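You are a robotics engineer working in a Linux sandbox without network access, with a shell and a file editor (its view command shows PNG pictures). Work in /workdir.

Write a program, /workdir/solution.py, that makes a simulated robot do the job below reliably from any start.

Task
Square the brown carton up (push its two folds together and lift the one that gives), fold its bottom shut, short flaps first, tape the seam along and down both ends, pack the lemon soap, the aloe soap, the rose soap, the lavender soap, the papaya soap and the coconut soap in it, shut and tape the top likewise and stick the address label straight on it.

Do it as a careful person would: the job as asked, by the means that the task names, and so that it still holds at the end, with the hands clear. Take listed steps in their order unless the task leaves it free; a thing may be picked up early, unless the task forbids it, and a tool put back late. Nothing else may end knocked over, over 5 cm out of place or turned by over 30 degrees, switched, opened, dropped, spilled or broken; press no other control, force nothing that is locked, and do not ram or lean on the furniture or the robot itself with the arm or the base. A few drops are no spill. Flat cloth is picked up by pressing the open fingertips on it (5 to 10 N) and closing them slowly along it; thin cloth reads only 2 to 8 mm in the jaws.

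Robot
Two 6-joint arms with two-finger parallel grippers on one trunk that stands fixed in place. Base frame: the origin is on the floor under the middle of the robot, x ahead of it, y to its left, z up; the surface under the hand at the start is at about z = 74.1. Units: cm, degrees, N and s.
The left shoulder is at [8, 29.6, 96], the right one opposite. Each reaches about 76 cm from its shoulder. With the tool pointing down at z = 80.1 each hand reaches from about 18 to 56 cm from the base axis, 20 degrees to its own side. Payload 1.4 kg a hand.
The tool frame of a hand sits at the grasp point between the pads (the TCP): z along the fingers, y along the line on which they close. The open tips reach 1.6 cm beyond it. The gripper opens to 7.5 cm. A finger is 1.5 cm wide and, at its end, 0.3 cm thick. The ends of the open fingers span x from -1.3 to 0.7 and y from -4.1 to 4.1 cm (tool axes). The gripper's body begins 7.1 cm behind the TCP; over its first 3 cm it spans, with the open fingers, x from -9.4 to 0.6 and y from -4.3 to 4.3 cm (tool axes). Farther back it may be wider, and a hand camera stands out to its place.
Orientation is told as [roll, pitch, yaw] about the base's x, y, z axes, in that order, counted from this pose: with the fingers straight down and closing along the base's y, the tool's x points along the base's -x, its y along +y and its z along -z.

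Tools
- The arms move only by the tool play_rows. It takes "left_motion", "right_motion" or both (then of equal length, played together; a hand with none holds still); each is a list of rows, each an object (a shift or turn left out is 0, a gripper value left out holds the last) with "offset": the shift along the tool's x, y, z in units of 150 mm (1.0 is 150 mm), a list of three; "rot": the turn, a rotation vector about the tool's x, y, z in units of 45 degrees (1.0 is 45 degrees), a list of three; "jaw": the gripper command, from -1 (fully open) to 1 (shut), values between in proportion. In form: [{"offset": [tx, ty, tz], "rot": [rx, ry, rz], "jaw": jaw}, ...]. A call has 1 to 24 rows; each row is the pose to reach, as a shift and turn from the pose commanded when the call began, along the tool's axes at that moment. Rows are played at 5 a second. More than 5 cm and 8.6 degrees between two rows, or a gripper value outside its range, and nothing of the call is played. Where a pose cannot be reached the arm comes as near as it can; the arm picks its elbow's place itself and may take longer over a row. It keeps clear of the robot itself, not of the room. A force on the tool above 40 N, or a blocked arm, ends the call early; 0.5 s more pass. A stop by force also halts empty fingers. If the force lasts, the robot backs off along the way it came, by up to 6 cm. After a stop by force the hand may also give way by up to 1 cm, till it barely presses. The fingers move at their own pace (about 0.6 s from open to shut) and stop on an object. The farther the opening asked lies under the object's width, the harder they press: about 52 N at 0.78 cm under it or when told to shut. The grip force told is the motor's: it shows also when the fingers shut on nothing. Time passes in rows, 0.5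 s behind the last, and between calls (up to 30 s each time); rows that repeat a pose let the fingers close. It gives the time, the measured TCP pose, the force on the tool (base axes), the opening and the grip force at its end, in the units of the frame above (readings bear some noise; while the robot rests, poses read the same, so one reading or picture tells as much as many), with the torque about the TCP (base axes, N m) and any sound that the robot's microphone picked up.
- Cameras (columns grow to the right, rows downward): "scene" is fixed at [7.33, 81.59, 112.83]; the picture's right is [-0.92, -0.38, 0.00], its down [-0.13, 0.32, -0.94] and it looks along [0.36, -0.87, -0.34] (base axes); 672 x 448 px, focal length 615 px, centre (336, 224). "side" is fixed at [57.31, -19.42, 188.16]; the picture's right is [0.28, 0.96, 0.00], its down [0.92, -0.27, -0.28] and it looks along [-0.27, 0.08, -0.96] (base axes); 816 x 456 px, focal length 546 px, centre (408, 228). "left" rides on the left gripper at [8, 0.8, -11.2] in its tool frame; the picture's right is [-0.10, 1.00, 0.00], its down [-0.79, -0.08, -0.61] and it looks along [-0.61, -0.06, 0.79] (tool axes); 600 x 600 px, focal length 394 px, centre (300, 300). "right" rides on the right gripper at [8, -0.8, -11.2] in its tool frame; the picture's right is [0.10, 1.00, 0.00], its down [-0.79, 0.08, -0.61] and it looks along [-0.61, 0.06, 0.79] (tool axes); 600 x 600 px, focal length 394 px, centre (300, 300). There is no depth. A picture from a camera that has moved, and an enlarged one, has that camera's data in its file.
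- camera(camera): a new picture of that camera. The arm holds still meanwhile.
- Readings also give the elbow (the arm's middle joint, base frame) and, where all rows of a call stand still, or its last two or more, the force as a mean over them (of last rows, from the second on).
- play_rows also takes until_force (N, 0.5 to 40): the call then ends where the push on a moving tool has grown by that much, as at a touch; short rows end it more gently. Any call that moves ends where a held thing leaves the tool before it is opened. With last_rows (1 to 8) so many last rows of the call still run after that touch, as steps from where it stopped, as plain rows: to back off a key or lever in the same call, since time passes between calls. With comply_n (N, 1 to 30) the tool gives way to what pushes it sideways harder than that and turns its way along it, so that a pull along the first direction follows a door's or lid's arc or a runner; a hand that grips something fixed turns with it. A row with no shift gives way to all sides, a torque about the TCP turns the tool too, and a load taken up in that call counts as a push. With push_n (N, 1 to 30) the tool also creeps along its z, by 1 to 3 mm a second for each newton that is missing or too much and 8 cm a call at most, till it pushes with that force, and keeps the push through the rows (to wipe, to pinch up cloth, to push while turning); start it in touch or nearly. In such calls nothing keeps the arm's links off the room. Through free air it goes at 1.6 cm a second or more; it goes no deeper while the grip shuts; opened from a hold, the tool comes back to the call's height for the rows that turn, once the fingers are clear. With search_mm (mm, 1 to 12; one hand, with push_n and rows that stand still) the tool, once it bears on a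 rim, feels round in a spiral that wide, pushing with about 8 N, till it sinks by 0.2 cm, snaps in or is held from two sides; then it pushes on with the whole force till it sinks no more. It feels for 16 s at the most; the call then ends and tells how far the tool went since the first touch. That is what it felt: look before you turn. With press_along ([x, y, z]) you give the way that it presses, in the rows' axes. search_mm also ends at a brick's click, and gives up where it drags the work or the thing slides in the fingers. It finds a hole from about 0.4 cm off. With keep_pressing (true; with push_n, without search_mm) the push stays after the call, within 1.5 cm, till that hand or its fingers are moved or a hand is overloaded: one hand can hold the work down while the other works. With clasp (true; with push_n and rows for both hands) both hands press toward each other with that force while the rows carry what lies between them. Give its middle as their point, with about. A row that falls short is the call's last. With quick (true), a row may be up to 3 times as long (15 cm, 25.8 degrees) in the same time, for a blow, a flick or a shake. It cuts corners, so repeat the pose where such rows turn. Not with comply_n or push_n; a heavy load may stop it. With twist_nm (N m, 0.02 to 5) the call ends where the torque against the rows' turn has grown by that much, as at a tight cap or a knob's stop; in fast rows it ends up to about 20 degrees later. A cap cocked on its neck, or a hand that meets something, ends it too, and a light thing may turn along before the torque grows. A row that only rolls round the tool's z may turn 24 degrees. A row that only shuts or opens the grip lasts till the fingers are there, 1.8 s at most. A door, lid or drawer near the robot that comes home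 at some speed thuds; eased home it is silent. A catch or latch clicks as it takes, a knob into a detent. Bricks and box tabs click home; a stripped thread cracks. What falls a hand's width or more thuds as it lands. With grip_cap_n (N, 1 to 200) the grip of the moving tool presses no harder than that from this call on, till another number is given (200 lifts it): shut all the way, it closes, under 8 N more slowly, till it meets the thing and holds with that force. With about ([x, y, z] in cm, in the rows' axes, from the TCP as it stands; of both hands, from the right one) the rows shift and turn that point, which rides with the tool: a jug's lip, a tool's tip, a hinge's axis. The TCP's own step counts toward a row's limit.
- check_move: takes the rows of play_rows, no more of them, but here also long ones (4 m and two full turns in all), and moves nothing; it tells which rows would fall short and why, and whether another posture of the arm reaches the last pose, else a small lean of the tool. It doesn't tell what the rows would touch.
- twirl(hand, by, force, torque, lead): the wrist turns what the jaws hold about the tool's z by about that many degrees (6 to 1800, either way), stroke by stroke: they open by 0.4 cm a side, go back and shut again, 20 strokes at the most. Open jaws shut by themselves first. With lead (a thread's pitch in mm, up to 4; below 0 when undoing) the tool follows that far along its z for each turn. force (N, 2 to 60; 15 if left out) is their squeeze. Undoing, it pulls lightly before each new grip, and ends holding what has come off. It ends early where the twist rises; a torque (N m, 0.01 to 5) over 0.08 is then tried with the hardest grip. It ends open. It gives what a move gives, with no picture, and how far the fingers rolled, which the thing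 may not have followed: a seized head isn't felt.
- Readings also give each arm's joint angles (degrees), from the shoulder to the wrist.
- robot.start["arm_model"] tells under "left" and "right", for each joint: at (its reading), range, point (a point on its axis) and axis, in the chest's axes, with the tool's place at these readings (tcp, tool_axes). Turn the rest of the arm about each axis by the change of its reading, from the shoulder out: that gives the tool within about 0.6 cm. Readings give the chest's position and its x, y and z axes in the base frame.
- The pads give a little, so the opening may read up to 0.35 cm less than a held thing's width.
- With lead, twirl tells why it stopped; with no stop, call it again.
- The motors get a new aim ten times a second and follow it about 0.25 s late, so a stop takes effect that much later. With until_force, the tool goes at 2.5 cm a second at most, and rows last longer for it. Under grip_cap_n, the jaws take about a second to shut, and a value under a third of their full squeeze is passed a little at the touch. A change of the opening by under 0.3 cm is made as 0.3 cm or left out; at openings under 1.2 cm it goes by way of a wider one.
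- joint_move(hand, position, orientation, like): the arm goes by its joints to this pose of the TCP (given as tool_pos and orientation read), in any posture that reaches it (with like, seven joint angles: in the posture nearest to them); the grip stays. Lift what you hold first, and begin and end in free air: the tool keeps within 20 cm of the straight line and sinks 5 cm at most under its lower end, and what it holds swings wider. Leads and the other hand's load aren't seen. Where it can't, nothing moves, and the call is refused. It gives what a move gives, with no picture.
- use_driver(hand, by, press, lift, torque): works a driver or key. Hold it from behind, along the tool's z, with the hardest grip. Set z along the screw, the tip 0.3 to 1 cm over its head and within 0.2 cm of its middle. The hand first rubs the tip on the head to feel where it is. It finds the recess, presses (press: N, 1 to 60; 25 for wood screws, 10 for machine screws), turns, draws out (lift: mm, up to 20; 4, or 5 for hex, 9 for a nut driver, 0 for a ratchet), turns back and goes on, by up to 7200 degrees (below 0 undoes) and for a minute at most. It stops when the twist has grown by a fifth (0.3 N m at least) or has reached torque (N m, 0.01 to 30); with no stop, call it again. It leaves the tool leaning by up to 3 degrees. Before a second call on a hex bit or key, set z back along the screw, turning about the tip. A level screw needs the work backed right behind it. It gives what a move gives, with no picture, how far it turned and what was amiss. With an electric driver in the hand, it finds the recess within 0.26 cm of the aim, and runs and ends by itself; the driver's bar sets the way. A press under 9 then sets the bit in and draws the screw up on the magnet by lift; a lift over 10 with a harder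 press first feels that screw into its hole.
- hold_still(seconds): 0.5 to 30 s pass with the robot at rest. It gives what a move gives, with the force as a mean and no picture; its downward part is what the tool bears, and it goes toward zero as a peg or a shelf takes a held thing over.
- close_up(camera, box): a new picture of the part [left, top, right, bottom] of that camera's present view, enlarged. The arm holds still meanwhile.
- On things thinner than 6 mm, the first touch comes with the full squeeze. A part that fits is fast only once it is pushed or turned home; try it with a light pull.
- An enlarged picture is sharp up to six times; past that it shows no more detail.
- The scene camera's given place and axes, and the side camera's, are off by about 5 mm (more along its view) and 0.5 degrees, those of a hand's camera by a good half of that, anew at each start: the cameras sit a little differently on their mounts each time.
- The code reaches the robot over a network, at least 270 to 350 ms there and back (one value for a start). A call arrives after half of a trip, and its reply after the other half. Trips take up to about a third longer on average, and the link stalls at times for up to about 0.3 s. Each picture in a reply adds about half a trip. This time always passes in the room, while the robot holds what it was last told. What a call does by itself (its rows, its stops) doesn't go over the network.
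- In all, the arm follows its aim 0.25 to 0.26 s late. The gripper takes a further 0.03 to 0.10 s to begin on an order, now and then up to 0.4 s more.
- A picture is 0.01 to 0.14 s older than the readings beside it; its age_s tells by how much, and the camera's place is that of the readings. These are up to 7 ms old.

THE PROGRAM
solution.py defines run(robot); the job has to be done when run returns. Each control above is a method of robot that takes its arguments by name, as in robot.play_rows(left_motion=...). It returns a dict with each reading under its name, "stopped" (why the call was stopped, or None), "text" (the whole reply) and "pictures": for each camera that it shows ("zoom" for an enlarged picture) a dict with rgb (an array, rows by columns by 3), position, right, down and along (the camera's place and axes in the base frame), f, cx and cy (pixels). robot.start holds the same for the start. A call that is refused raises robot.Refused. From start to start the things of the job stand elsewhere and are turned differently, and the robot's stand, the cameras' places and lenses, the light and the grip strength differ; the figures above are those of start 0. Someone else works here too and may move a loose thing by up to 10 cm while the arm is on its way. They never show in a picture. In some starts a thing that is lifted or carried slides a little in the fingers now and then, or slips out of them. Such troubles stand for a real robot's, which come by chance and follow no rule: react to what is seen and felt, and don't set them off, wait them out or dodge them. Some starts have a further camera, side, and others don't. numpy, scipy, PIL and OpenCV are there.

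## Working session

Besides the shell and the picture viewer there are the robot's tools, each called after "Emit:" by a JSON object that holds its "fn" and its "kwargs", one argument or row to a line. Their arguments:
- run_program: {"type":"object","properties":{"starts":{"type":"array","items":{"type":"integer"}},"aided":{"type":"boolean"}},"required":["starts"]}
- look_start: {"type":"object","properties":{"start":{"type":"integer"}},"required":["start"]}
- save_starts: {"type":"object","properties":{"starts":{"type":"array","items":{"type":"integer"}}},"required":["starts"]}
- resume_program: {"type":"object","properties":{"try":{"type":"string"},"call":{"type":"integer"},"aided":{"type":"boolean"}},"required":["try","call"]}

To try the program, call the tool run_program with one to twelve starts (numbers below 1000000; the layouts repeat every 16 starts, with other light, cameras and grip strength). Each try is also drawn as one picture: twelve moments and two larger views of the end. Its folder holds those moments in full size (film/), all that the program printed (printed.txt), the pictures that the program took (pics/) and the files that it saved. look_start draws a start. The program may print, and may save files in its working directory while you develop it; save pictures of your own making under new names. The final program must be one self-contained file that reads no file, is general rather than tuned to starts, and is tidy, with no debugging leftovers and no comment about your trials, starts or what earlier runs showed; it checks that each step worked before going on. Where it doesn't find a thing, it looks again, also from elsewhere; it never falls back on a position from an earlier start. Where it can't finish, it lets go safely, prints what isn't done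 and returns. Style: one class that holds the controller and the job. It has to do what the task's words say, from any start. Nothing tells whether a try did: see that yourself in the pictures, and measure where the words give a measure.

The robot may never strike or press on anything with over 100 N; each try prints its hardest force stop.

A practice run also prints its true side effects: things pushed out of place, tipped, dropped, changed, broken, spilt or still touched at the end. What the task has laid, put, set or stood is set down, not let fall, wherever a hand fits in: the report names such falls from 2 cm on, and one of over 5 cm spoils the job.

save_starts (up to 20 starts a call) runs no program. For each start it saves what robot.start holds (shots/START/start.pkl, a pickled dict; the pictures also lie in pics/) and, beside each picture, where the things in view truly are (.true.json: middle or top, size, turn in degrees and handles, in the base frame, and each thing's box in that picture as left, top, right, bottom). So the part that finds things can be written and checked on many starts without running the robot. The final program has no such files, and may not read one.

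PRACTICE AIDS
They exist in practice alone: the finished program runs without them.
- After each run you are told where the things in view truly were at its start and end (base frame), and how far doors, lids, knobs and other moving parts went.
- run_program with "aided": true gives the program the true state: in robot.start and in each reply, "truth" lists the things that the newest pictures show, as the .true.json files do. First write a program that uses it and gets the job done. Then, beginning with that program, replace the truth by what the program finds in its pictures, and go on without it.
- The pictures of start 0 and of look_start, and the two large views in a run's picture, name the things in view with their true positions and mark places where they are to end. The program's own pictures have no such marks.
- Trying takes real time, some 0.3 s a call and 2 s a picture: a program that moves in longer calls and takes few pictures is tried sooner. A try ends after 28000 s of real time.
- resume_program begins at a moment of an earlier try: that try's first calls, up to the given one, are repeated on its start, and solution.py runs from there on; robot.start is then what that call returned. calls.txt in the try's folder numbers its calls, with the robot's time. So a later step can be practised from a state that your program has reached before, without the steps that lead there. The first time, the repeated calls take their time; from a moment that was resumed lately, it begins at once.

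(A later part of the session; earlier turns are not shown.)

```bash
cd /workdir && cat src/a_*.py src/c_*.py
```

```text
"""Squares a carton up, tapes its bottom, packs six soaps, tapes its top and labels it.

Units are cm, degrees and N. Poses are 4 x 4 matrices in the base frame. The geometry
functions also take stacks of values, so that many candidate motions are rated at once.
"""
import re
from collections import Counter
from functools import cached_property
from itertools import combinations
from types import SimpleNamespace

import cv2
import numpy as np
from scipy.optimize import least_squares
from scipy.spatial.transform import Rotation

X, Y, Z = np.eye(3)
RANDOM = np.random.default_rng(0)


# Geometry

def vec(*values):
    return np.stack(np.broadcast_arrays(*values), -1).astype(float)


def norm(vectors):
    return np.linalg.norm(vectors, axis=-1)


def unit(vectors):
    return vectors / np.maximum(norm(vectors), 1e-12)[..., None]


def sind(angle):
    return np.sin(np.radians(angle))


def cosd(angle):
    return np.cos(np.radians(angle))


def atan2d(y, x):
    return np.degrees(np.arctan2(y, x))


def wrap(angle, period=360.0):
    return (angle + period / 2) % period - period / 2


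def mix(a, b, share):
    return a + (b - a) * np.clip(share, 0, 1)


def from_rotvec(degrees):
    degrees = np.asarray(degrees, float)
    return Rotation.from_rotvec(np.radians(degrees).reshape(-1, 3)).as_matrix().reshape(degrees.shape + (3,))


def rotvec(matrix):
    turns = Rotation.from_matrix(matrix[..., :3, :3].reshape(-1, 3, 3)).as_rotvec()
    return np.degrees(turns).reshape(matrix.shape[:-2] + (3,))


def pose(position=(0, 0, 0), axes=np.eye(3)):
    position = np.asarray(position, float)
    matrix = np.zeros(np.broadcast_shapes(position.shape[:-1], axes.shape[:-2]) + (4, 4))
    matrix[..., :3, :3], matrix[..., :3, 3], matrix[..., 3, 3] = axes[..., :3, :3], position, 1
    return matrix


def shift(x=0, y=0, z=0):
    return pose(vec(x, y, z))


def turn(x=0, y=0, z=0):
    """A turn by this rotation vector."""
    return pose(axes=from_rotvec(vec(x, y, z)))


def level(x, y, z, yaw):
    return shift(x, y, z) @ turn(z=yaw)


def place(matrix):
    return matrix[..., :3, 3]


def heading(matrix, axis=0):
    return atan2d(matrix[..., 1, axis], matrix[..., 0, axis])


def inverse(matrix):
    return np.linalg.inv(matrix)


def apply(matrix, points):
    return (matrix[..., :3, :3] @ np.asarray(points, float)[..., None])[..., 0] + place(matrix)


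def blend(a, b, share):
    axes = a[:3, :3] @ from_rotvec(share * rotvec(inverse(a) @ b))
    return pose(place(a) + share * (place(b) - place(a)), axes)


def apart(a, b):
    """Distance and angle between two poses."""
    return norm(place(a) - place(b)), norm(rotvec(inverse(a) @ b))


def in_rows(ways, step, bend):
    """Divides equally long lists of poses alike, into rows of at most so many cm and degrees. Drops the first pose."""
    counts = np.max([np.divide(apart(way[:-1], way[1:]), [[step], [bend]]) for way in ways.values()], (0, 1)).astype(int) + 1
    return {name: np.array([blend(way[leg], way[leg + 1], (row + 1) / count) for leg, count in enumerate(counts) for row in range(count)])
            for name, way in ways.items()}


def block(frame, xs, ys, zs):
    """A cuboid between these bounds of a frame, as its middle's pose and its half sizes."""
    bounds = np.array([xs, ys, zs], float)
    return frame @ pose(bounds.mean(1)), np.ptp(bounds, axis=1) / 2


def block_gaps(points, blocks):
    """Signed distance of each point of some point sets from the nearest block."""
    points = np.swapaxes(points, -1, -2).astype(np.float32)
    gaps = np.full(points.shape[:-2] + points.shape[-1:], 99, np.float32)
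    for middle, half in blocks:
        back = inverse(middle).astype(np.float32)
        over = np.abs(back[..., :3, :3] @ points + back[..., :3, 3:]) - half[:, None].astype(np.float32)
        gaps = np.minimum(gaps, np.sqrt((np.maximum(over, 0) ** 2).sum(-2)) + np.minimum(over.max(-2), 0))
    return gaps


def search(cost, bounds, count=160, rounds=7):
    """Cross-entropy search. The cost takes one column of values for each pair of bounds."""
    low, high = np.array(bounds, float).T
    trials = RANDOM.uniform(low, high, (2 * count, len(low)))
    trials[0] = (low + high) / 2
    for _ in range(rounds):
        costs = cost(*trials.T[:, :, None])
        elite = trials[np.argsort(costs)[:count // 10]]
        spread = elite.std(0) + (high - low) / 100
        trials = np.clip(RANDOM.normal(elite[RANDOM.integers(4, size=count)], 0.7 * spread), low, high)
        trials[:4] = elite[:4]
    return elite[0], costs.min()
# The things. The carton's frame lies in its middle: x along the long walls, z toward the top.

LENGTH, WIDTH, HALF_HEIGHT, FLAP, BOARD = 22.0, 16.0, 5.1, 8.0, 0.36
FRONT, LEFT, BACK, RIGHT = range(4)
LONG, SHORT = (BACK, FRONT), (RIGHT, LEFT)
BOTTOM, TOP = range(2)
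ROBOT_BLOCKS = [block(pose(), (-10, 17.5), (-44, 44), (0, 87)), block(pose(), (-2.5, 0.5), (-2, 2), (85, 200)),
                *(block(shift(6, y), (-5, 6), (-5.5, 5.5), (85, 102.5)) for y in (-30, 30))]


def wall_frame(wall, shear=90):
    """A frame in the middle of a wall's inner face: x along it, y into the carton."""
    x, y, yaw = ((WIDTH / 2 * cosd(shear), -WIDTH / 2 * sind(shear), 0), (LENGTH / 2, 0, 180 - shear))[wall % 2]
    return turn(z=180 * (wall // 2)) @ shift(x, y) @ turn(z=yaw)


def flap_frame(wall, end, angle, shear=90):
    """A frame on a flap's crease: x along it, y toward the flap's inner side, z to its free edge."""
    crease = HALF_HEIGHT - BOARD * (wall % 2)
    return wall_frame(wall, shear) @ turn(y=180 * (end == BOTTOM)) @ shift(z=crease) @ turn(x=-angle)


def half_span(wall):
    return (LENGTH, WIDTH)[wall % 2] / 2


def pinch(along, lean, flip):
    """A tool pose on a flap's free edge, in the flap's frame."""
    return shift(along, -BOARD / 2, FLAP - 2) @ turn(y=180 + lean) @ turn(z=180 * (flip > 0))


def lying(ground, shear):
    """The carton's pose when its front wall lies on a frame's origin, with the top flaps toward that frame's x."""
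    return ground @ pose((0, 0, BOARD), np.c_[Y, Z, X]) @ inverse(wall_frame(FRONT, shear))


def carton_blocks(carton, shear, flaps):
    """The walls by their number, and the flaps by end and wall."""
    blocks = {}
    for wall in range(4):
        half = half_span(wall)
        blocks[wall] = block(carton @ wall_frame(wall, shear), (-half, half), (-BOARD, 0), (-HALF_HEIGHT, HALF_HEIGHT))
        for end in (BOTTOM, TOP):
            frame = carton @ flap_frame(wall, end, flaps[end][wall], shear)
            blocks[end, wall] = block(frame, (BOARD - half, half - BOARD), (-BOARD, 0), (0, FLAP))
    return blocks


# The gun's frame lies in its handle: x toward the roller, z up as it lies on its side.

ROLL, ROLLER, ROLLER_RADIUS, HANDLE_WIDTH, GUN_WEIGHT = vec(12.5, 2.5, 0), vec(23.3, -3.25, 0), 1.25, 2.2, 4.3
GUN_BALLS = np.array([[*ROLL + 3 * vec(cosd(angle), sind(angle), 0), 3] for angle in range(0, 360, 60)]
                     + [[-4.5, 0, 0, 1.8], [5, 0, 0, 1.8], [19, -1.5, 0, 2.5], [22.8, -2.6, -1.5, 1.4], [22.8, -2.6, 1.5, 1.4]])


def gun_grasp(lean):
    return shift(2.2, 0, -0.3) @ turn(y=180 - lean)


TAPING_GRASP = gun_grasp(6) @ turn(z=180)

# The roller's track: its place along the seam and above it, the handle's slope, and its force along and up.

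END = LENGTH / 2 + BOARD + ROLLER_RADIUS
ONSET = [(-END - 2, -5, 110, 0, 0), (-END, -5, 110, 2, 0), (-END, -5, 110, 7, 0), (-END, -2.5, 110, 7, 1)]
OVER_THE_EDGE = [(-END + 0.4, -1, 102, 3, 2), (-END + 0.5, 1, 96, 1, 2), (-END + 2.3, 1.3, 90, 1, 0.5)]
ONTO_THE_SEAM = [(-END + 3, 1.25, 84, 0.5, -6), (-END + 5.2, 1.25, 74, 0.5, -6), (-END + 8, 1.25, 65, 0.5, -6)]
ALONG_THE_SEAM = [(0, 1.25, 55, 1, -6), (5, 1.25, 47, 1.5, -6), (END - 2.5, 1.25, 42, 1, -6), (END - 1.2, 1.25, 40, 1, -3)]
PAST_THE_EDGE = [(END + 0.6, 0.3, 40, 0.5, -0.5), (END + 0.5, -1.5, 40, 0, -1)]
DOWN_THE_END = [(END, -1.8, 40, -7, -1), (END, -4.1, 40, -7, -2)]
CUTS = [(END + 0.7, -3.5, 60, -force, 0) for force in (7, 10, 13, 16, 20)]
LIFT_OFF = [(END + 3, -4, 62, 0, 0), (END + 3, 7, 70, 0, 0)]


def gun_shape(gun):
    """The handle, the core of the roll and the roller."""
    return [block(gun, (-6, 6.8), (-1.1, 1.1), (-1.6, 1.6)), block(gun @ pose(ROLL), (-3.8, 3.8), (-3.8, 3.8), (-2.4, 2.4)),
            block(gun @ pose(ROLLER), (-1, 1), (-1, 1), (-2.6, 2.6))]


def gun_blocks(gun):
    return [block(gun, (-6, 7), (-1.1, 1.1), (-3, 1.6)), block(gun, (7, 24.5), (-4.5, 8), (-3, 3))]


# The frames of the other things lie in their upper faces, that of the leaflet at its foot.

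SOAPS = ("lemon", "aloe", "rose", "lavender", "papaya", "coconut")
SOAP_BALLS, SOAP_WEIGHT = np.array([[-1.8, 0, -1.5, 2.8], [1.8, 0, -1.5, 2.8]]), 1.0
LABEL_HALF = vec(5.7, 3.8, 0.05)
HANGING_LABEL = np.array([[-1, 0, -1.7, 4], [2.5, 0, -3.7, 4.5]])


def label_grip(along, up, pitch, aside):
    """The tool's pose, in the label's frame, as it holds the label's near end, and moved on from there."""
    return shift(along + 1.5 - LABEL_HALF[0], 0, up) @ turn(y=90 + pitch) @ turn(z=90) @ turn(y=-aside) @ pose(-TIP)


def soap_shape(top, width):
    return [(top @ shift(z=-0.31 * width), np.multiply.outer(width, (0.772, 0.5, 0.31)))]


def board_shape(top, length, width):
    return [(top @ shift(z=-0.6), vec(length, width, 1.2) / 2)]


def label_shape(label):
    return [(label @ shift(z=-LABEL_HALF[2]), LABEL_HALF)]


def leaflet_shape(foot):
    return [block(foot @ turn(y=-60), (0, 30.1), (-21, 21), (-0.2, 0))]


def table_shape(edge):
    return [block(edge, (0, 60), (-48, 48), (-2, 0))]


def feeder_blocks(label):
    return [block(label, (-3.5, 8.6), (-5.9, 5.9), (-8.6, 0)), *label_shape(label)]


BULK = {"gun": gun_blocks, "label": feeder_blocks, "table edge": lambda edge: []}
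```

```bash
cd /workdir && cat src/d_*.py
```

```text
# Pictures. A view has the camera's name, rgb, colour cast, frame (x right, y down), f, centre and the map "free".

def told_frame(picture):
    axes = np.c_[picture["right"], picture["down"], picture["along"]]
    return pose(picture["position"], Rotation.from_matrix(axes).as_matrix())


def project(view, points):
    local = (np.asarray(points) - place(view.frame)) @ view.frame[:3, :3]
    depth = local[..., 2:]
    return np.where(depth > 1, local[..., :2] / np.maximum(depth, 1) * view.f + view.centre, -1e4)


def rays(view, pixels):
    """Directions in the camera's axes."""
    return unit(vec(*np.moveaxis(pixels - view.centre, -1, 0), view.f))


def pick(image, pixels, *layers):
    """The image's values at these pixels; beyond it, those of its rim."""
    columns, rows = np.moveaxis(np.rint(pixels).astype(int), -1, 0)
    return image[(np.clip(rows, 0, image.shape[0] - 1), np.clip(columns, 0, image.shape[1] - 1), *layers)]


def first_hit(eye, points, blocks):
    """The share of the way from the eye to each point at which a block is met."""
    points = np.swapaxes(points - eye, -1, -2).astype(np.float32)
    nearest = np.full(points.shape[:-2] + points.shape[-1:], 999, np.float32)
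    for middle, half in blocks:
        back = np.swapaxes(middle[..., :3, :3], -1, -2).astype(np.float32)
        pace = 1 / (back @ points + np.float32(1e-9))
        level = back @ (place(middle) - eye).astype(np.float32)[..., None] * pace
        margin = np.abs((half - 0.04).astype(np.float32)[..., None] * pace)
        enter, leave = (level - margin).max(-2), (level + margin).min(-2)
        nearest = np.where((enter < leave) & (enter > 0), np.minimum(enter, nearest), nearest)
    return nearest


def free_range(view, blocks, balls=np.zeros((0, 4)), hulls=()):
    """How far each pixel sees before it meets a block or a ball; zero in the hulls of some sets of points."""
    height, width = view.rgb.shape[:2]
    eye = place(view.frame)
    sights = rays(view, vec(*np.meshgrid(np.arange(2, width, 4), np.arange(2, height, 4)))) @ view.frame[:3, :3].T
    passing = sights @ (balls[:, :3] - eye).T
    met = (passing > 0) & (norm(balls[:, :3] - eye)**2 - passing**2 < balls[:, 3]**2)
    free = np.minimum(np.where(met, passing, 999).min(-1, initial=999), first_hit(eye, eye + sights, blocks))
    free = cv2.resize(free.astype(np.float32), (width, height), interpolation=cv2.INTER_NEAREST)
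    for points in hulls:
        cv2.fillConvexPoly(free, cv2.convexHull(project(view, points).astype(np.int32)), 0)
    free[[0, -1]] = free[:, [0, -1]] = 0
    return cv2.erode(free, np.ones((11, 11)))


def hidden_by(view, blocks):
    return SimpleNamespace(**{**vars(view), "free": np.minimum(view.free, free_range(view, blocks) + 2)})


def gripper_hulls(opening):
    finger = np.array([(x, opening / 2 + y, z) for back, thick, z in ((-1.3, 0.4, 1.7), (-9.4, 3.1, -7))
                       for x in (back, 0.7) for y in (0, thick)])
    return finger, finger * vec(1, -1, 1), vec(*np.meshgrid((-10, 0.8), (-9, 9), (-6.1, -11))).reshape(8, 3)


def match_features(views):
    """Spots that show in two views: the views' numbers and the rays to them."""
    sift, features, matches = cv2.SIFT_create(1500, contrastThreshold=0.01), [], []
    for index, view in enumerate(views):
        grey = cv2.cvtColor(view.rgb, cv2.COLOR_RGB2GRAY)
        grey = cv2.convertScaleAbs(grey, alpha=240 / max(np.percentile(grey, 99), 60))
        spots, looks = sift.detectAndCompute(grey, (view.free > 200).astype(np.uint8))
        if len(spots) > 20:
            features.append((index, rays(view, np.array([spot.pt for spot in spots])), unit(np.sqrt(looks))))
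    for (i, rays_i, looks_i), (j, rays_j, looks_j) in combinations(features, 2):
        unlike = 1 - looks_i @ looks_j.T
        best, second = np.partition(unlike, 1, axis=1)[:, :2].T
        partner = unlike.argmin(1)
        good = (best < 0.62 * second) & (unlike.argmin(0)[partner] == np.arange(len(partner)))
        if good.sum() >= 8 and apart(views[i].told, views[j].told)[0] > 1:
            matches += [(i, j, a, b) for a, b in zip(rays_i[good], rays_j[partner[good]])]
    return [np.array(column) for column in zip(*matches)]


def true_frame(view, errors):
    frame = view.told @ nudge(errors)
    return true_tool(view.camera, view.tool, errors) @ inverse(view.tool) @ frame if view.camera in SIDE else frame


def adjust(views):
    """Finds the cameras' errors under which the rays to matching spots meet, and sets the views' frames.

    Gives the errors by camera, the places of the spots, and how many of them bear out each camera.
    """
    first, second, first_rays, second_rays = match_features(views)
    cameras = sorted({view.camera for view in views})
    sizes = np.r_[np.concatenate([ERROR_SIZES * (1 if camera in SIDE else 1.5) for camera in cameras]),
                  np.tile(JOINT_PLAY, len(views))]
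    spread = np.zeros((len(views), 18, len(sizes)))
    for index, view in enumerate(views):
        spread[index] = np.eye(18, len(sizes), 18 * cameras.index(view.camera))
        spread[index, 6:12] += np.eye(6, len(sizes), 18 * len(cameras) + 6 * index)

    def sights(frames, others):
        return (apply(frames[first], first_rays) - place(frames[first]), place(frames[first]),
                apply(others[second], second_rays) - place(others[second]), place(others[second]))

    def misses(frames, others):
        a, start, b, other_start = sights(frames, others)
        line = unit(other_start - start)
        return 400 * (np.cross(a, b) * line).sum(-1) / (np.hypot(norm(np.cross(a, line)), norm(np.cross(b, line))) + 1e-9)

    values, rows = np.zeros(len(sizes)), np.arange(len(first))
    for pixels in (30, 20, 12, 8, 5, 3, 2, 1.5, 1, 1, 0.8, 0.8, 0.8):
        *nudged, frames = np.stack([true_frame(view, errors + 1e-3 * np.eye(19, 18))
                                    for view, errors in zip(views, spread @ values)], 1)
        miss, slopes = misses(frames, frames), np.zeros((len(first), len(views), 18))
        for index, moved in enumerate(nudged):
            slopes[rows, first, index] = (misses(moved, frames) - miss) / 1e-3
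            slopes[rows, second, index] = (misses(frames, moved) - miss) / 1e-3
        slopes = slopes.reshape(len(first), -1) @ spread.reshape(-1, len(sizes))
        weighted = slopes.T / (pixels + miss**2 / pixels)**2
        values -= np.linalg.solve(weighted @ slopes + np.diag(sizes**-2), weighted @ miss + values / sizes**2)
    for view, frame in zip(views, frames):
        view.frame = frame
    a, start, b, other_start = sights(frames, frames)
    across = np.cross(a, b)
    depth = (np.cross(other_start - start, b) * across).sum(-1) / (norm(across)**2 + 1e-12)
    good = (np.abs(miss) < 0.8) & (depth > 10) & (depth < 250 * norm(across))
    names = np.array([view.camera for view in views])
    support = {camera: (names[np.r_[first[good], second[good]]] == camera).sum() for camera in cameras}
    return dict(zip(cameras, values[:18 * len(cameras)].reshape(-1, 18))), (start + depth[:, None] * a)[good], support


# Finding things. A shape is a list of blocks. Its marks are points in a block's own measure, -1 to 1 each way:
# (block, point, axis, weight) on an edge that runs along that axis, or (block, point, colour, weight) on a face.

COLOURS = {  # hue, saturation and brightness, each from and to
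    "lemon": (40, 72, 30, 110, 55, 110), "aloe": (80, 150, 18, 110, 35, 110), "rose": (-48, 6, 12, 50, 55, 110),
    "lavender": (238, 297, 11, 110, 42, 110), "papaya": (18, 42, 42, 110, 58, 110), "coconut": (-99, 399, -9, 19, 60, 110),
    "paper": (-99, 399, -9, 21, 58, 110), "red": (-16, 14, 42, 110, 30, 110), "tape": (19, 40, 53, 110, 20, 110),
    "dark": (-99, 399, -9, 30, -9, 46), "card": (18, 48, 20, 110, 12, 110)}


def colour_map(view, colour):
    """From 0 to 1, how well each pixel has this colour."""
    if colour not in view.maps:
        hue, saturation, value = cv2.split(cv2.cvtColor(
            (cv2.GaussianBlur(view.rgb, (0, 0), 1) / view.cast / 255).astype(np.float32), cv2.COLOR_RGB2HSV))
        channels = (hue + 60) % 360 - 60, 100 * saturation, 100 * np.minimum(value, 1)
        view.maps[colour] = np.prod([np.clip(0.5 + np.minimum(channel - low, high - channel) / 8, 0, 1) for channel, (low, high)
                                     in zip(channels, np.reshape(COLOURS[colour], (3, 2)))], 0).astype(np.float16)
    return view.maps[colour]


def edge_map(view):
    """For each of twelve directions, the distance in half pixels to the nearest straight edge that runs so."""
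    if "edges" not in view.maps:
        light, *tints = cv2.split(cv2.cvtColor(view.rgb.astype(np.float32) / 255, cv2.COLOR_RGB2Lab))
        channels = [light * 2.55] + [128 + 3 * (cv2.GaussianBlur(tint, (0, 0), 1) - 10) for tint in tints]
        detector = cv2.createLineSegmentDetector(scale=0.7, quant=0.8)
        found = [detector.detect(np.clip(channel, 0, 255).astype(np.uint8))[0] for channel in channels]
        lines = np.concatenate([np.zeros((0, 2, 2))] + [part.reshape(-1, 2, 2) for part in found if part is not None])
        runs = lines[:, 1] - lines[:, 0]
        layers = []
        for direction in range(0, 180, 15):
            chosen = (np.abs(wrap(atan2d(runs[:, 1], runs[:, 0]) - direction, 180)) < 13) & (norm(runs) > 14)
            drawing = cv2.polylines(np.ones(light.shape, np.uint8), list(np.rint(lines[chosen]).astype(np.int32)), False, 0)
            layers.append(np.minimum(2 * np.minimum(cv2.distanceTransform(drawing, cv2.DIST_L2, 3), 200), 255).astype(np.uint8))
        view.maps["edges"] = np.stack(layers, -1)
    return view.maps["edges"]


def best_views(views, centre, reach, count=7):
    """The views of hand cameras that together show a level square best, and those of the fixed cameras."""
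    points = centre + vec(*np.meshgrid(*[np.linspace(-reach, reach, 7)] * 2), 0).reshape(-1, 3)
    cover = np.array([(pick(view.free, project(view, points)) > norm(points - place(view.frame)))
                      * unit(place(view.frame) - points)[:, 2] * (view.camera in SIDE) for view in views])
    chosen, need = [view for view in views if view.camera not in SIDE], np.ones(len(points))
    for _ in range(min(count, len(views) - len(chosen))):
        index = np.argmax(cover @ need)
        chosen.append(views[index])
        need, cover[index] = need * (1 - 0.6 * cover[index]), -1
    return chosen


def line_marks(index, start, end, count, weight=1.0, colour=None):
    """Marks spread along a line: an edge, or a stripe of a colour."""
    kind = colour or int(np.argmax(np.abs(np.subtract(end, start))))
    return [(index, mix(vec(*start), vec(*end), (step + 0.5) / count), kind, weight) for step in range(count)]


def agreement(views, blocks, marks, blur):
    """For a stack of shapes and each mark: in how many views it can be seen, and in how many it is borne out."""
    index, spots, kinds, _ = map(list, zip(*marks))
    frames = np.stack(np.broadcast_arrays(*[middle @ pose(axes=half[..., None] * np.eye(3)) for middle, half in blocks]), -3)
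    points = apply(frames[..., index, :, :], np.array(spots))
    edges = [number for number, kind in enumerate(kinds) if kind not in COLOURS]
    runs = unit(np.swapaxes(frames, -1, -2)[..., :3][..., [index[n] for n in edges], [kinds[n] for n in edges], :])
    seen, borne = 0.0, 0.0
    for view in views:
        eye, pixels = place(view.frame), project(view, points)
        distance = norm(points - eye)
        shown = (pick(view.free, pixels) > distance).astype(float)
        if not shown.any():
            continue
        shown *= first_hit(eye, points, blocks) > 1
        proof = np.zeros(shown.shape)
        for colour in COLOURS.keys() & set(kinds):
            chosen = [kind == colour for kind in kinds]
            proof[..., chosen] = pick(colour_map(view, colour), pixels[..., chosen, :])
        if edges:
            size = distance[..., edges] / view.f
            run = project(view, points[..., edges, :] + 0.1 * runs) - pixels[..., edges, :]
            layer = np.rint(atan2d(run[..., 1], run[..., 0]) / 15).astype(int) % 12
            proof[..., edges] = 1 / (1 + (pick(edge_map(view), pixels[..., edges, :], layer) / 2 / (blur / size + 0.5))**2)
            shown[..., edges] *= np.minimum(10 * norm(run) * size, 1)
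        seen, borne = seen + shown, borne + shown * proof
    return seen + np.zeros(points.shape[:-1]), borne + np.zeros(points.shape[:-1])


def fit(views, shape, marks, guess, spans):
    """The values, within spans of a guess, for which a shape agrees best with the views, and the share of it borne out.

    The first four values are x, y, z and yaw.
    """
    guess = np.array(guess, float)
    low, high, tries = guess - spans, guess + spans, int(np.clip(spans[0] * spans[1] * spans[3] / 3, 600, 20000))
    weights = np.array([mark[3] for mark in marks])

    def scores(trials, blur):
        parts = np.array_split(trials.reshape(-1, len(low)), 1 + trials.size // len(low) * len(marks) // 60000)
        seen, borne = np.concatenate([np.array(agreement(views, shape(*part.T), marks, blur)) @ weights for part in parts], 1)
        merit = (borne - 0.3 * seen) / (seen + weights.sum())
        return merit.reshape(trials.shape[:-1]) - (((trials - guess) / (high - low + 1e-9))**2).sum(-1) / 200

    trials = mix(guess, RANDOM.uniform(low, high, (tries, len(low))), np.linspace(0, 3, tries)[:, None])
    best = trials[np.argsort(-scores(trials, 1.2))]
    for blur, keep in zip(np.geomspace(1.2, 0.15, 26), np.geomspace(16, 1, 26).astype(int)):
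        parents = best[:keep, None]
        size = (len(parents), 160 // keep, len(low))
        steps = RANDOM.normal(size=size) * (high - low) * blur / 12 * RANDOM.lognormal(0, 1, size[:2])[..., None]
        trials = parents + steps * (RANDOM.random(size) < 0.5)
        trials = np.clip(np.where(RANDOM.random(size) < 0.3 / len(low), RANDOM.uniform(low, high, size), trials), low, high)
        trials[:, 0] = parents[:, 0]
        rated = scores(trials, blur)
        best = trials[np.arange(len(trials)), rated.argmax(1)][np.argsort(-rated.max(1))]
    seen, borne = agreement(views, shape(*best[0]), marks, 0.3)
    return best[0], borne @ weights / max(seen @ weights, 0.3 * weights.sum())


def carton_marks(flaps):
    """The free edges of long flaps don't show once they are shut."""
    marks = []
    for index, name in enumerate(carton_blocks(pose(), 90, np.zeros((2, 4)))):
        for side in (-1, 1):
            marks += line_marks(index, (-1, side, 0), (1, side, 0), 2, 0.5, "card")
            if name in range(4):
                marks += line_marks(index, (side, -1, -1), (side, -1, 1), 3, 0.7)
                marks += line_marks(index, (-1, -1, side), (1, -1, side), 4, 0.7)
            else:
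                marks += line_marks(index, (-1, side, 1), (1, side, 1), 4 * (name[1] in SHORT or flaps[name] < 85), 0.8)
                marks += [(index, vec(side, face, up), 2, 0.6) for face, up in ((1, -0.7), (-1, -0.2), (1, 0.3), (-1, 0.8))]
    return marks


def rim_marks(index, along, across, weight=1.0):
    """The four edges of a block's upper face."""
    return [mark for side in (-1, 1) for mark in line_marks(index, (-1, side, 1), (1, side, 1), along, weight)
            + line_marks(index, (side, -1, 1), (side, 1, 1), across, weight)]


def soap_marks(name):
    marks = rim_marks(0, 4, 3)
    for side in (-1, 1):
        marks += line_marks(0, (0.48 * side, -1, 1), (0.48 * side, 1, 1), 3, 0.2 if name == "coconut" else 1)
        marks += line_marks(0, (0.75 * side, -1, 1), (0.75 * side, 1, 1), 3, 2, name)
        marks += line_marks(0, (0.39 * side, -1, 1), (0.39 * side, 1, 1), 3, 0.7, "paper")
    return marks


def paper_marks():
    return rim_marks(0, 6, 5) + [mark for side in (-0.93, 0.93) for mark in line_marks(0, (-1, side, 1), (1, side, 1), 5, 1, "paper")]


def gun_marks():
    marks = rim_marks(0, 5, 1, 0.6) + line_marks(2, (0, -0.5, 1), (0, 0.5, 1), 2, 1, "dark")
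    for side in (-0.6, 0.6):
        marks += line_marks(0, (-1, side, 1), (1, side, 1), 6, 1, "red")
    for radius, colour in ((0.4, "red"), (0.83, "red"), (1.08, "tape"), (1.33, "tape")):
        marks += [(1, vec(radius * cosd(angle), radius * sind(angle), 1), colour, 0.6) for angle in range(0, 360, 45)]
    return marks


MODELS = {"label": (label_shape, paper_marks()), "leaflet": (leaflet_shape, paper_marks()), "gun": (gun_shape, gun_marks()),
          "soap board": (board_shape, rim_marks(0, 8, 8)), "tool board": (board_shape, rim_marks(0, 8, 8)),
          "table edge": (table_shape, line_marks(0, (-1, -1, 1), (-1, 1, 1), 30)),
          **{name: (soap_shape, soap_marks(name)) for name in SOAPS}}
```

```bash
cd /workdir && cat src/e_*.py
```

```text
class Packer:
    """The controller and the job."""

    def __init__(self, robot):
        self.robot, self.troubles = robot, (RuntimeError, robot.Refused)
        self.fixed = {name: picture for name, picture in robot.start["pictures"].items() if name not in SIDE}
        self.errors = {camera: np.zeros(18) for camera in (*SIDE, *self.fixed)}
        self.reading, self.at, self.force, self.width = {}, {}, {}, {}
        self.read(robot.start)
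        self.command, self.aim, self.astray = dict(self.reading), dict(self.at), set(SIDE)
        self.mount = {hand: inverse(self.reading[hand]) @ told_frame(robot.start["pictures"][hand]) for hand in SIDE}
        self.opening = {hand: WIDE_OPEN for hand in SIDE}
        self.load = {hand: NO_LOAD for hand in SIDE}
        self.heard, self.table = "", 74.5
        self.carton, self.doubts, self.shear, self.flaps = None, [], 2.0, np.zeros((2, 4))
        self.found, self.furniture, self.strays = {}, {}, set()
        self.taped, self.packed, self.labelled = [], [], False
        self.tries, self.upset = Counter(), False

    # Talking to the robot. Readings and commands are as the motors have them; "at" and "aim" are the true poses.

    def call(self, name, **arguments):
        reply = getattr(self.robot, name)(**arguments)
        self.read(reply)
        self.heard += " ".join(re.findall("heard:.*", reply["text"]))
        return reply

    def read(self, reply):
        for hand in SIDE:
            if hand + "_tool_pos" in reply:
                axes = Rotation.from_euler("xyz", reply[hand + "_orientation"], degrees=True).as_matrix()
                self.reading[hand] = pose(reply[hand + "_tool_pos"], axes) @ DOWNWARD
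                self.at[hand] = true_tool(hand, self.reading[hand], self.errors[hand])
                self.force[hand] = np.array(reply.get(hand + "_mean force", reply[hand + "_ft_force"]))
                self.width[hand] = reply[hand + "_gripper_width"]

    def play(self, paths):
        """Plays one pose a row for each hand. Goes on where a row falls just a little short."""
        commands = {}
        for hand, path in paths.items():
            if arm_joints(hand, np.array(path))[1].min() < -10:
                raise RuntimeError(f"the {hand} arm can't reach that far")
            bearing = pressing(hand, np.array(path), self.load[hand].weight * Z, self.load[hand].centre)
            commands[hand] = np.r_[[self.command[hand]], told_tool(hand, bearing, self.errors[hand])]
        commands, lacking = in_rows(commands, 4.8, 8.3), 0.0
        while any(map(len, commands.values())):
            motions = {}
            for hand, rows in commands.items():
                steps = inverse(self.command[hand]) @ rows[:24]
                jaw = 1 - 2 * self.opening[hand] / WIDE_OPEN
                motions[hand + "_motion"] = [{"offset": offset.tolist(), "rot": rot.tolist(), "jaw": float(jaw)}
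                                             for offset, rot in zip(place(steps) / 15, rotvec(steps) / 45)]
            reply, played = self.call("play_rows", **motions), 24
            for row, distance, angle in re.findall(r"row (\d+):[^)]*?short by ([\d.]+) cm and ([\d.]+)", reply["text"]):
                played, lacking = int(row), lacking + float(distance) + float(angle) / 4
                self.astray.update(paths)
            for hand, rows in commands.items():
                self.command[hand], commands[hand] = self.reading[hand] if reply["stopped"] else rows[:played][-1], rows[played:]
            if reply["stopped"] or lacking > 2:
                self.astray.update(paths)
                raise RuntimeError(reply["stopped"] or "a pose is out of reach")
        self.aim.update({hand: path[-1] for hand, path in paths.items()})
        if any(self.lost(hand) for hand in paths):
            raise RuntimeError("a thing has slipped out of the fingers")

    def move(self, ways, step=2.5, bend=6.0, rest=0):
        """Goes in straight lines through the poses given for each hand, by so many cm and degrees a row."""
        paths = in_rows({hand: np.r_[[self.aim[hand]], np.reshape(way, (-1, 4, 4))] for hand, way in ways.items()}, step, bend)
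        self.play({hand: [*path] + [path[-1]] * rest for hand, path in paths.items()})

    def settle(self, goals, within=0.25, most=3.0, tries=3):
        """Makes up for the arms' softness: aims beyond the goals, by so many cm at most, till the hands are there."""
        for _ in range(tries):
            aims = {}
            for hand, goal in goals.items():
                distance, angle = apart(goal, self.at[hand])
                if distance > within or angle > 6 * within:
                    wanted, got, aimed = arm_joints(hand, np.array([goal, self.at[hand], self.aim[hand]]))[0]
                    beyond = arm_chain(hand, aimed + wanted - got)[0]
                    aims[hand] = blend(goal, beyond, min(1.0, most / max(apart(goal, beyond)[0], 0.01)))
            if aims:
                self.move(aims, step=1.0)

    def lag(self, goals):
        return max(apart(goal, self.at[hand])[0] for hand, goal in goals.items())

    def steer(self, ways, aims=None, step=1.5, within=0.35, most=2.0):
        """Goes exactly through poses, settling at each. Aims, if given, allow for the forces that are expected there."""
        aims, slack = aims or ways, dict.fromkeys(ways, pose())
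        for index in range(min(map(len, ways.values()))):
            self.move({hand: slack[hand] @ way[index] for hand, way in aims.items()}, step=step)
            self.settle({hand: way[index] for hand, way in ways.items()}, within, most, 2)
            if self.lag({hand: way[index] for hand, way in ways.items()}) > within + most / 2:
                raise RuntimeError("something holds the hand up")
            slack = {hand: blend(way[index], self.aim[hand], 0.7) @ inverse(way[index]) for hand, way in aims.items()}

    def anchor(self, hand):
        """Rows count from the commanded pose. This sets it anew, in free air, once it is in doubt."""
        if hand in self.astray:
            tool = self.reading[hand]
            angles = Rotation.from_matrix((tool @ DOWNWARD)[:3, :3]).as_euler("xyz", degrees=True)
            try:
                self.call("joint_move", hand=hand, position=place(tool).tolist(), orientation=angles.tolist())
            except self.robot.Refused:
                return
            self.command[hand], self.aim[hand] = tool, self.at[hand]
            self.astray.remove(hand)

    def grip(self, hand, opening):
        self.opening[hand] = opening
        self.play({hand: [self.aim[hand]] * 5})
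        return self.width[hand]

    def holds(self, hand, width):
        return width - min(0.9, 0.7 * width) < self.width[hand] < width + 0.6

    def lost(self, hand):
        return self.width[hand] < self.load[hand].width - 0.9

    def resisted(self, hand, direction):
        """About how hard the fingertips push that way, as the arm's bending shows."""
        give = apply(pressing(hand, self.at[hand], direction), TIP) - apply(self.at[hand], TIP)
        return (apply(self.aim[hand], TIP) - apply(self.at[hand], TIP)) @ give / (give @ give)

    def wait(self, seconds):
        self.call("hold_still", seconds=seconds)

    # Carrying

    def take_up(self, hand, name, grasp, balls, weight):
        """Notes that a hand now carries a thing, which these balls cover. The grasp is the tool's pose in the thing's frame."""
        centres = apply(inverse(grasp), balls[:, :3])
        self.load[hand] = SimpleNamespace(name=name, grasp=grasp, width=self.width[hand], balls=np.c_[centres, balls[:, 3]],
                                          weight=weight, centre=np.average(centres, 0, balls[:, 3]**3))

    def lifted(self, hand, tool):
        """Poses over these, and a little nearer where the arm is stretched."""
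        out = (place(tool) - vec(6, 30 * SIDE[hand], 0)) * vec(1, 1, 0)
        return pose(7.5 * Z - np.interp(norm(out), (45, 55), (0, 2))[..., None] * unit(out)) @ tool

    def pick_up(self, hand, name, grasp, width, balls, weight):
        self.travel(hand, self.lifted(hand, self.frame(name) @ grasp), np.clip(width + 2, 5.5, WIDE_OPEN))
        self.strays.add(name)
        self.check_thing(name, hand)
        tool = self.frame(name) @ grasp
        self.steer({hand: shift(z=vec(3, 1.2)) @ tool})
        self.move({hand: shift(z=place(tool)[2] - place(self.at[hand])[2]) @ self.aim[hand]}, step=0.6)
        self.grip(hand, 0)
        if not self.holds(hand, width):
            raise RuntimeError(f"the fingers missed the {name}")
        self.take_up(hand, name, shift(z=place(self.at[hand])[2] - place(tool)[2]) @ grasp, balls, weight)
        self.strays.remove(name)
        del self.furniture[name]
        self.move({hand: shift(z=2.5) @ tool}, step=1.0)

    def set_down(self, hand, frame):
        """Lowers what a hand carries from close above to its place, lets go and withdraws."""
        load = self.load[hand]
        tool = frame @ load.grasp
        self.move({hand: shift(z=2.5) @ tool}, bend=5)
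        self.settle({hand: shift(z=2.5) @ tool}, tries=1)
        self.move({hand: shift(z=-2.7) @ self.aim[hand]}, step=0.7)
        self.load[hand] = NO_LOAD
        self.note(load.name, (*place(frame), heading(frame), *self.found[load.name][4:]))
        self.move({hand: tool}, rest=1)
        self.grip(hand, np.clip(load.width + 2, 5.5, WIDE_OPEN))
        self.move({hand: self.lifted(hand, tool)})
        self.check_thing(load.name, hand, 99)

    def carry_to(self, hand, frame):
        self.travel(hand, shift(z=4) @ self.lifted(hand, frame @ self.load[hand].grasp))
        self.set_down(hand, frame)

    # Keeping clear

    def room(self, *but):
        """The blocks of all that stands about, besides the carton and the table."""
        return ROBOT_BLOCKS + [part for name, parts in self.furniture.items() if name not in but for part in parts]

    def panels(self, *but):
        return [part for carton in (self.carton, *self.doubts) if carton is not None
                for name, part in carton_blocks(carton, self.shear, self.flaps).items() if name not in but]

    def top(self):
        return block(pose(), (0, 150), (-150, 150), (self.table - 30, self.table))

    def rest(self, hand):
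        """Where a hand is out of the way."""
        return fingertip((30, 32 * SIDE[hand], 100), 20, 0, 0)

    def balls(self, hand, tool=None):
        joints = arm_joints(hand, self.at[hand] if tool is None else tool)[0]
        return arm_balls(hand, joints, self.opening[hand], self.load[hand].balls)

    def risk(self, hand, tools, blocks, touched=(), other=None, clear=2.0):
        """How near each of some ways comes to joint stops, to blocks and to the other arm.

        The fingertips may meet the touched blocks. The other hand stays, unless its way is given.
        """
        margin = arm_joints(hand, tools)[1]
        centres, radii, depths = self.balls(hand, tools)
        gaps = block_gaps(centres, blocks) - radii
        hit = np.clip(0.2 - gaps.min(-1), 0, 0.5)
        lack = np.maximum(clear - gaps, np.minimum(clear, depths / 3 - 1.2) + radii - block_gaps(centres, touched))
        theirs, their_radii, _ = self.balls(OTHER[hand], other)
        squares = ((centres**2).sum(-1)[..., None] + (theirs**2).sum(-1)[..., None, :]
                   - 2 * centres @ np.swapaxes(theirs, -1, -2))
        between = (np.sqrt(np.abs(squares).astype(np.float32)) - their_radii.astype(np.float32)).min(-1)
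        lack = np.maximum(np.maximum(lack, clear + 1 + radii - between), 0)
        short = np.maximum(12 - margin, 0)
        return (lack.max(-1)**2 + (lack**2).sum(-1) / 8 + 15 * hit + (short / 5)**2 + 50 * (margin < 2)).sum(-1)

    def travel(self, hand, goal, opening=None):
        """Takes a hand through free air to a pose, round whatever is in the way."""
        blocks = self.room() + self.panels() + [self.top()]
        self.opening[hand] = self.opening[hand] if opening is None else opening
        self.anchor(hand)
        start, end = arm_joints(hand, np.array([self.aim[hand], goal]))[0]

        def way(detour, count):
            share = np.linspace(0, 1, count)[:, None]
            joints = (mix(start, end, share) + np.sin(np.pi * share) * vec(*detour[:6])
                      + np.sin(2 * np.pi * share) * vec(*detour[6:]))
            low, high = np.minimum(start, end), np.maximum(start, end)
            limits = np.minimum(JOINT_RANGE[:, 0] + [4, 4, 30, 4, 8, 4], low), np.maximum(JOINT_RANGE[:, 1] - 8, high)
            return arm_chain(hand, np.clip(joints, *limits))[0]

        def cost(*detour):
            tools = way(detour, 22)
            length = norm(np.diff(place(tools), axis=-2)).sum(-1)
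            return self.risk(hand, tools[:, 1:-1], blocks, clear=3) * (length + 10) / 50 + norm(vec(*detour))[:, 0] / 15

        detour = np.zeros(12)
        if cost(*detour[:, None, None])[0] > 1.5:
            detour = search(cost, [(-size, size) for size in (30, 40, 40, 45, 30, 30, 15, 20, 20, 20, 15, 15)], 80, 9)[0]
        tools = way(detour, 300)
        length, angle = apart(tools[:-1], tools[1:])
        rows = np.cumsum(np.maximum(length / 3.6, angle / 7.2))
        ends = np.searchsorted(rows, np.linspace(0, rows[-1], int(rows[-1]) + 2)[1:-1])
        self.play({hand: [*tools[ends + 1], goal]})

    def withdraw(self, hand):
        """Takes a hand a little up and back, off whatever it touches."""
        def tool(x, y, z, back):
            return shift(x, y, z) @ self.at[hand] @ shift(z=-back)

        def cost(*values):
            return self.risk(hand, tool(*values), self.room() + self.panels()) + (norm(vec(*values)[:, 0] - (0, 0, 3, 5)) / 2)**2

        self.move({hand: tool(*search(cost, [(-3, 3), (-3, 3), (0, 6), (0, 8)], 60, 4)[0])}, step=1.5)

    def plan_touch(self, hand, points, force, other):
        """A stance of the shut hand, as its pose with the tips at the origin, in which both tips can press down on these points."""
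        self.opening[hand] = 0
        points = np.reshape(points, (-1, 3))

        def stance(lean_x, lean_y, yaw):
            return fingertip((0, 0, 0), lean_x, lean_y, outward(hand, points[0]) + yaw)

        def cost(*values):
            lopsided = stance(*values)[:, 0, 2, 1] / sind(20)
            tools = pose(points) @ stance(*values)
            strained = np.maximum(8 - arm_joints(hand, pressing(hand, tools, force))[1].min(-1), 0)
            return (self.risk(hand, tools, self.room(), self.panels(), other) + (strained / 2)**2
                    + lopsided**2 + ((vec(*values)[:, 0] / vec(35, 35, 120))**2).sum(-1))

        values, risk = search(cost, [(-42, 42), (-42, 42), (-110, 110)], 240)
        self.log('touch', hand, values, round(risk, 1))
        return stance(*values)
```

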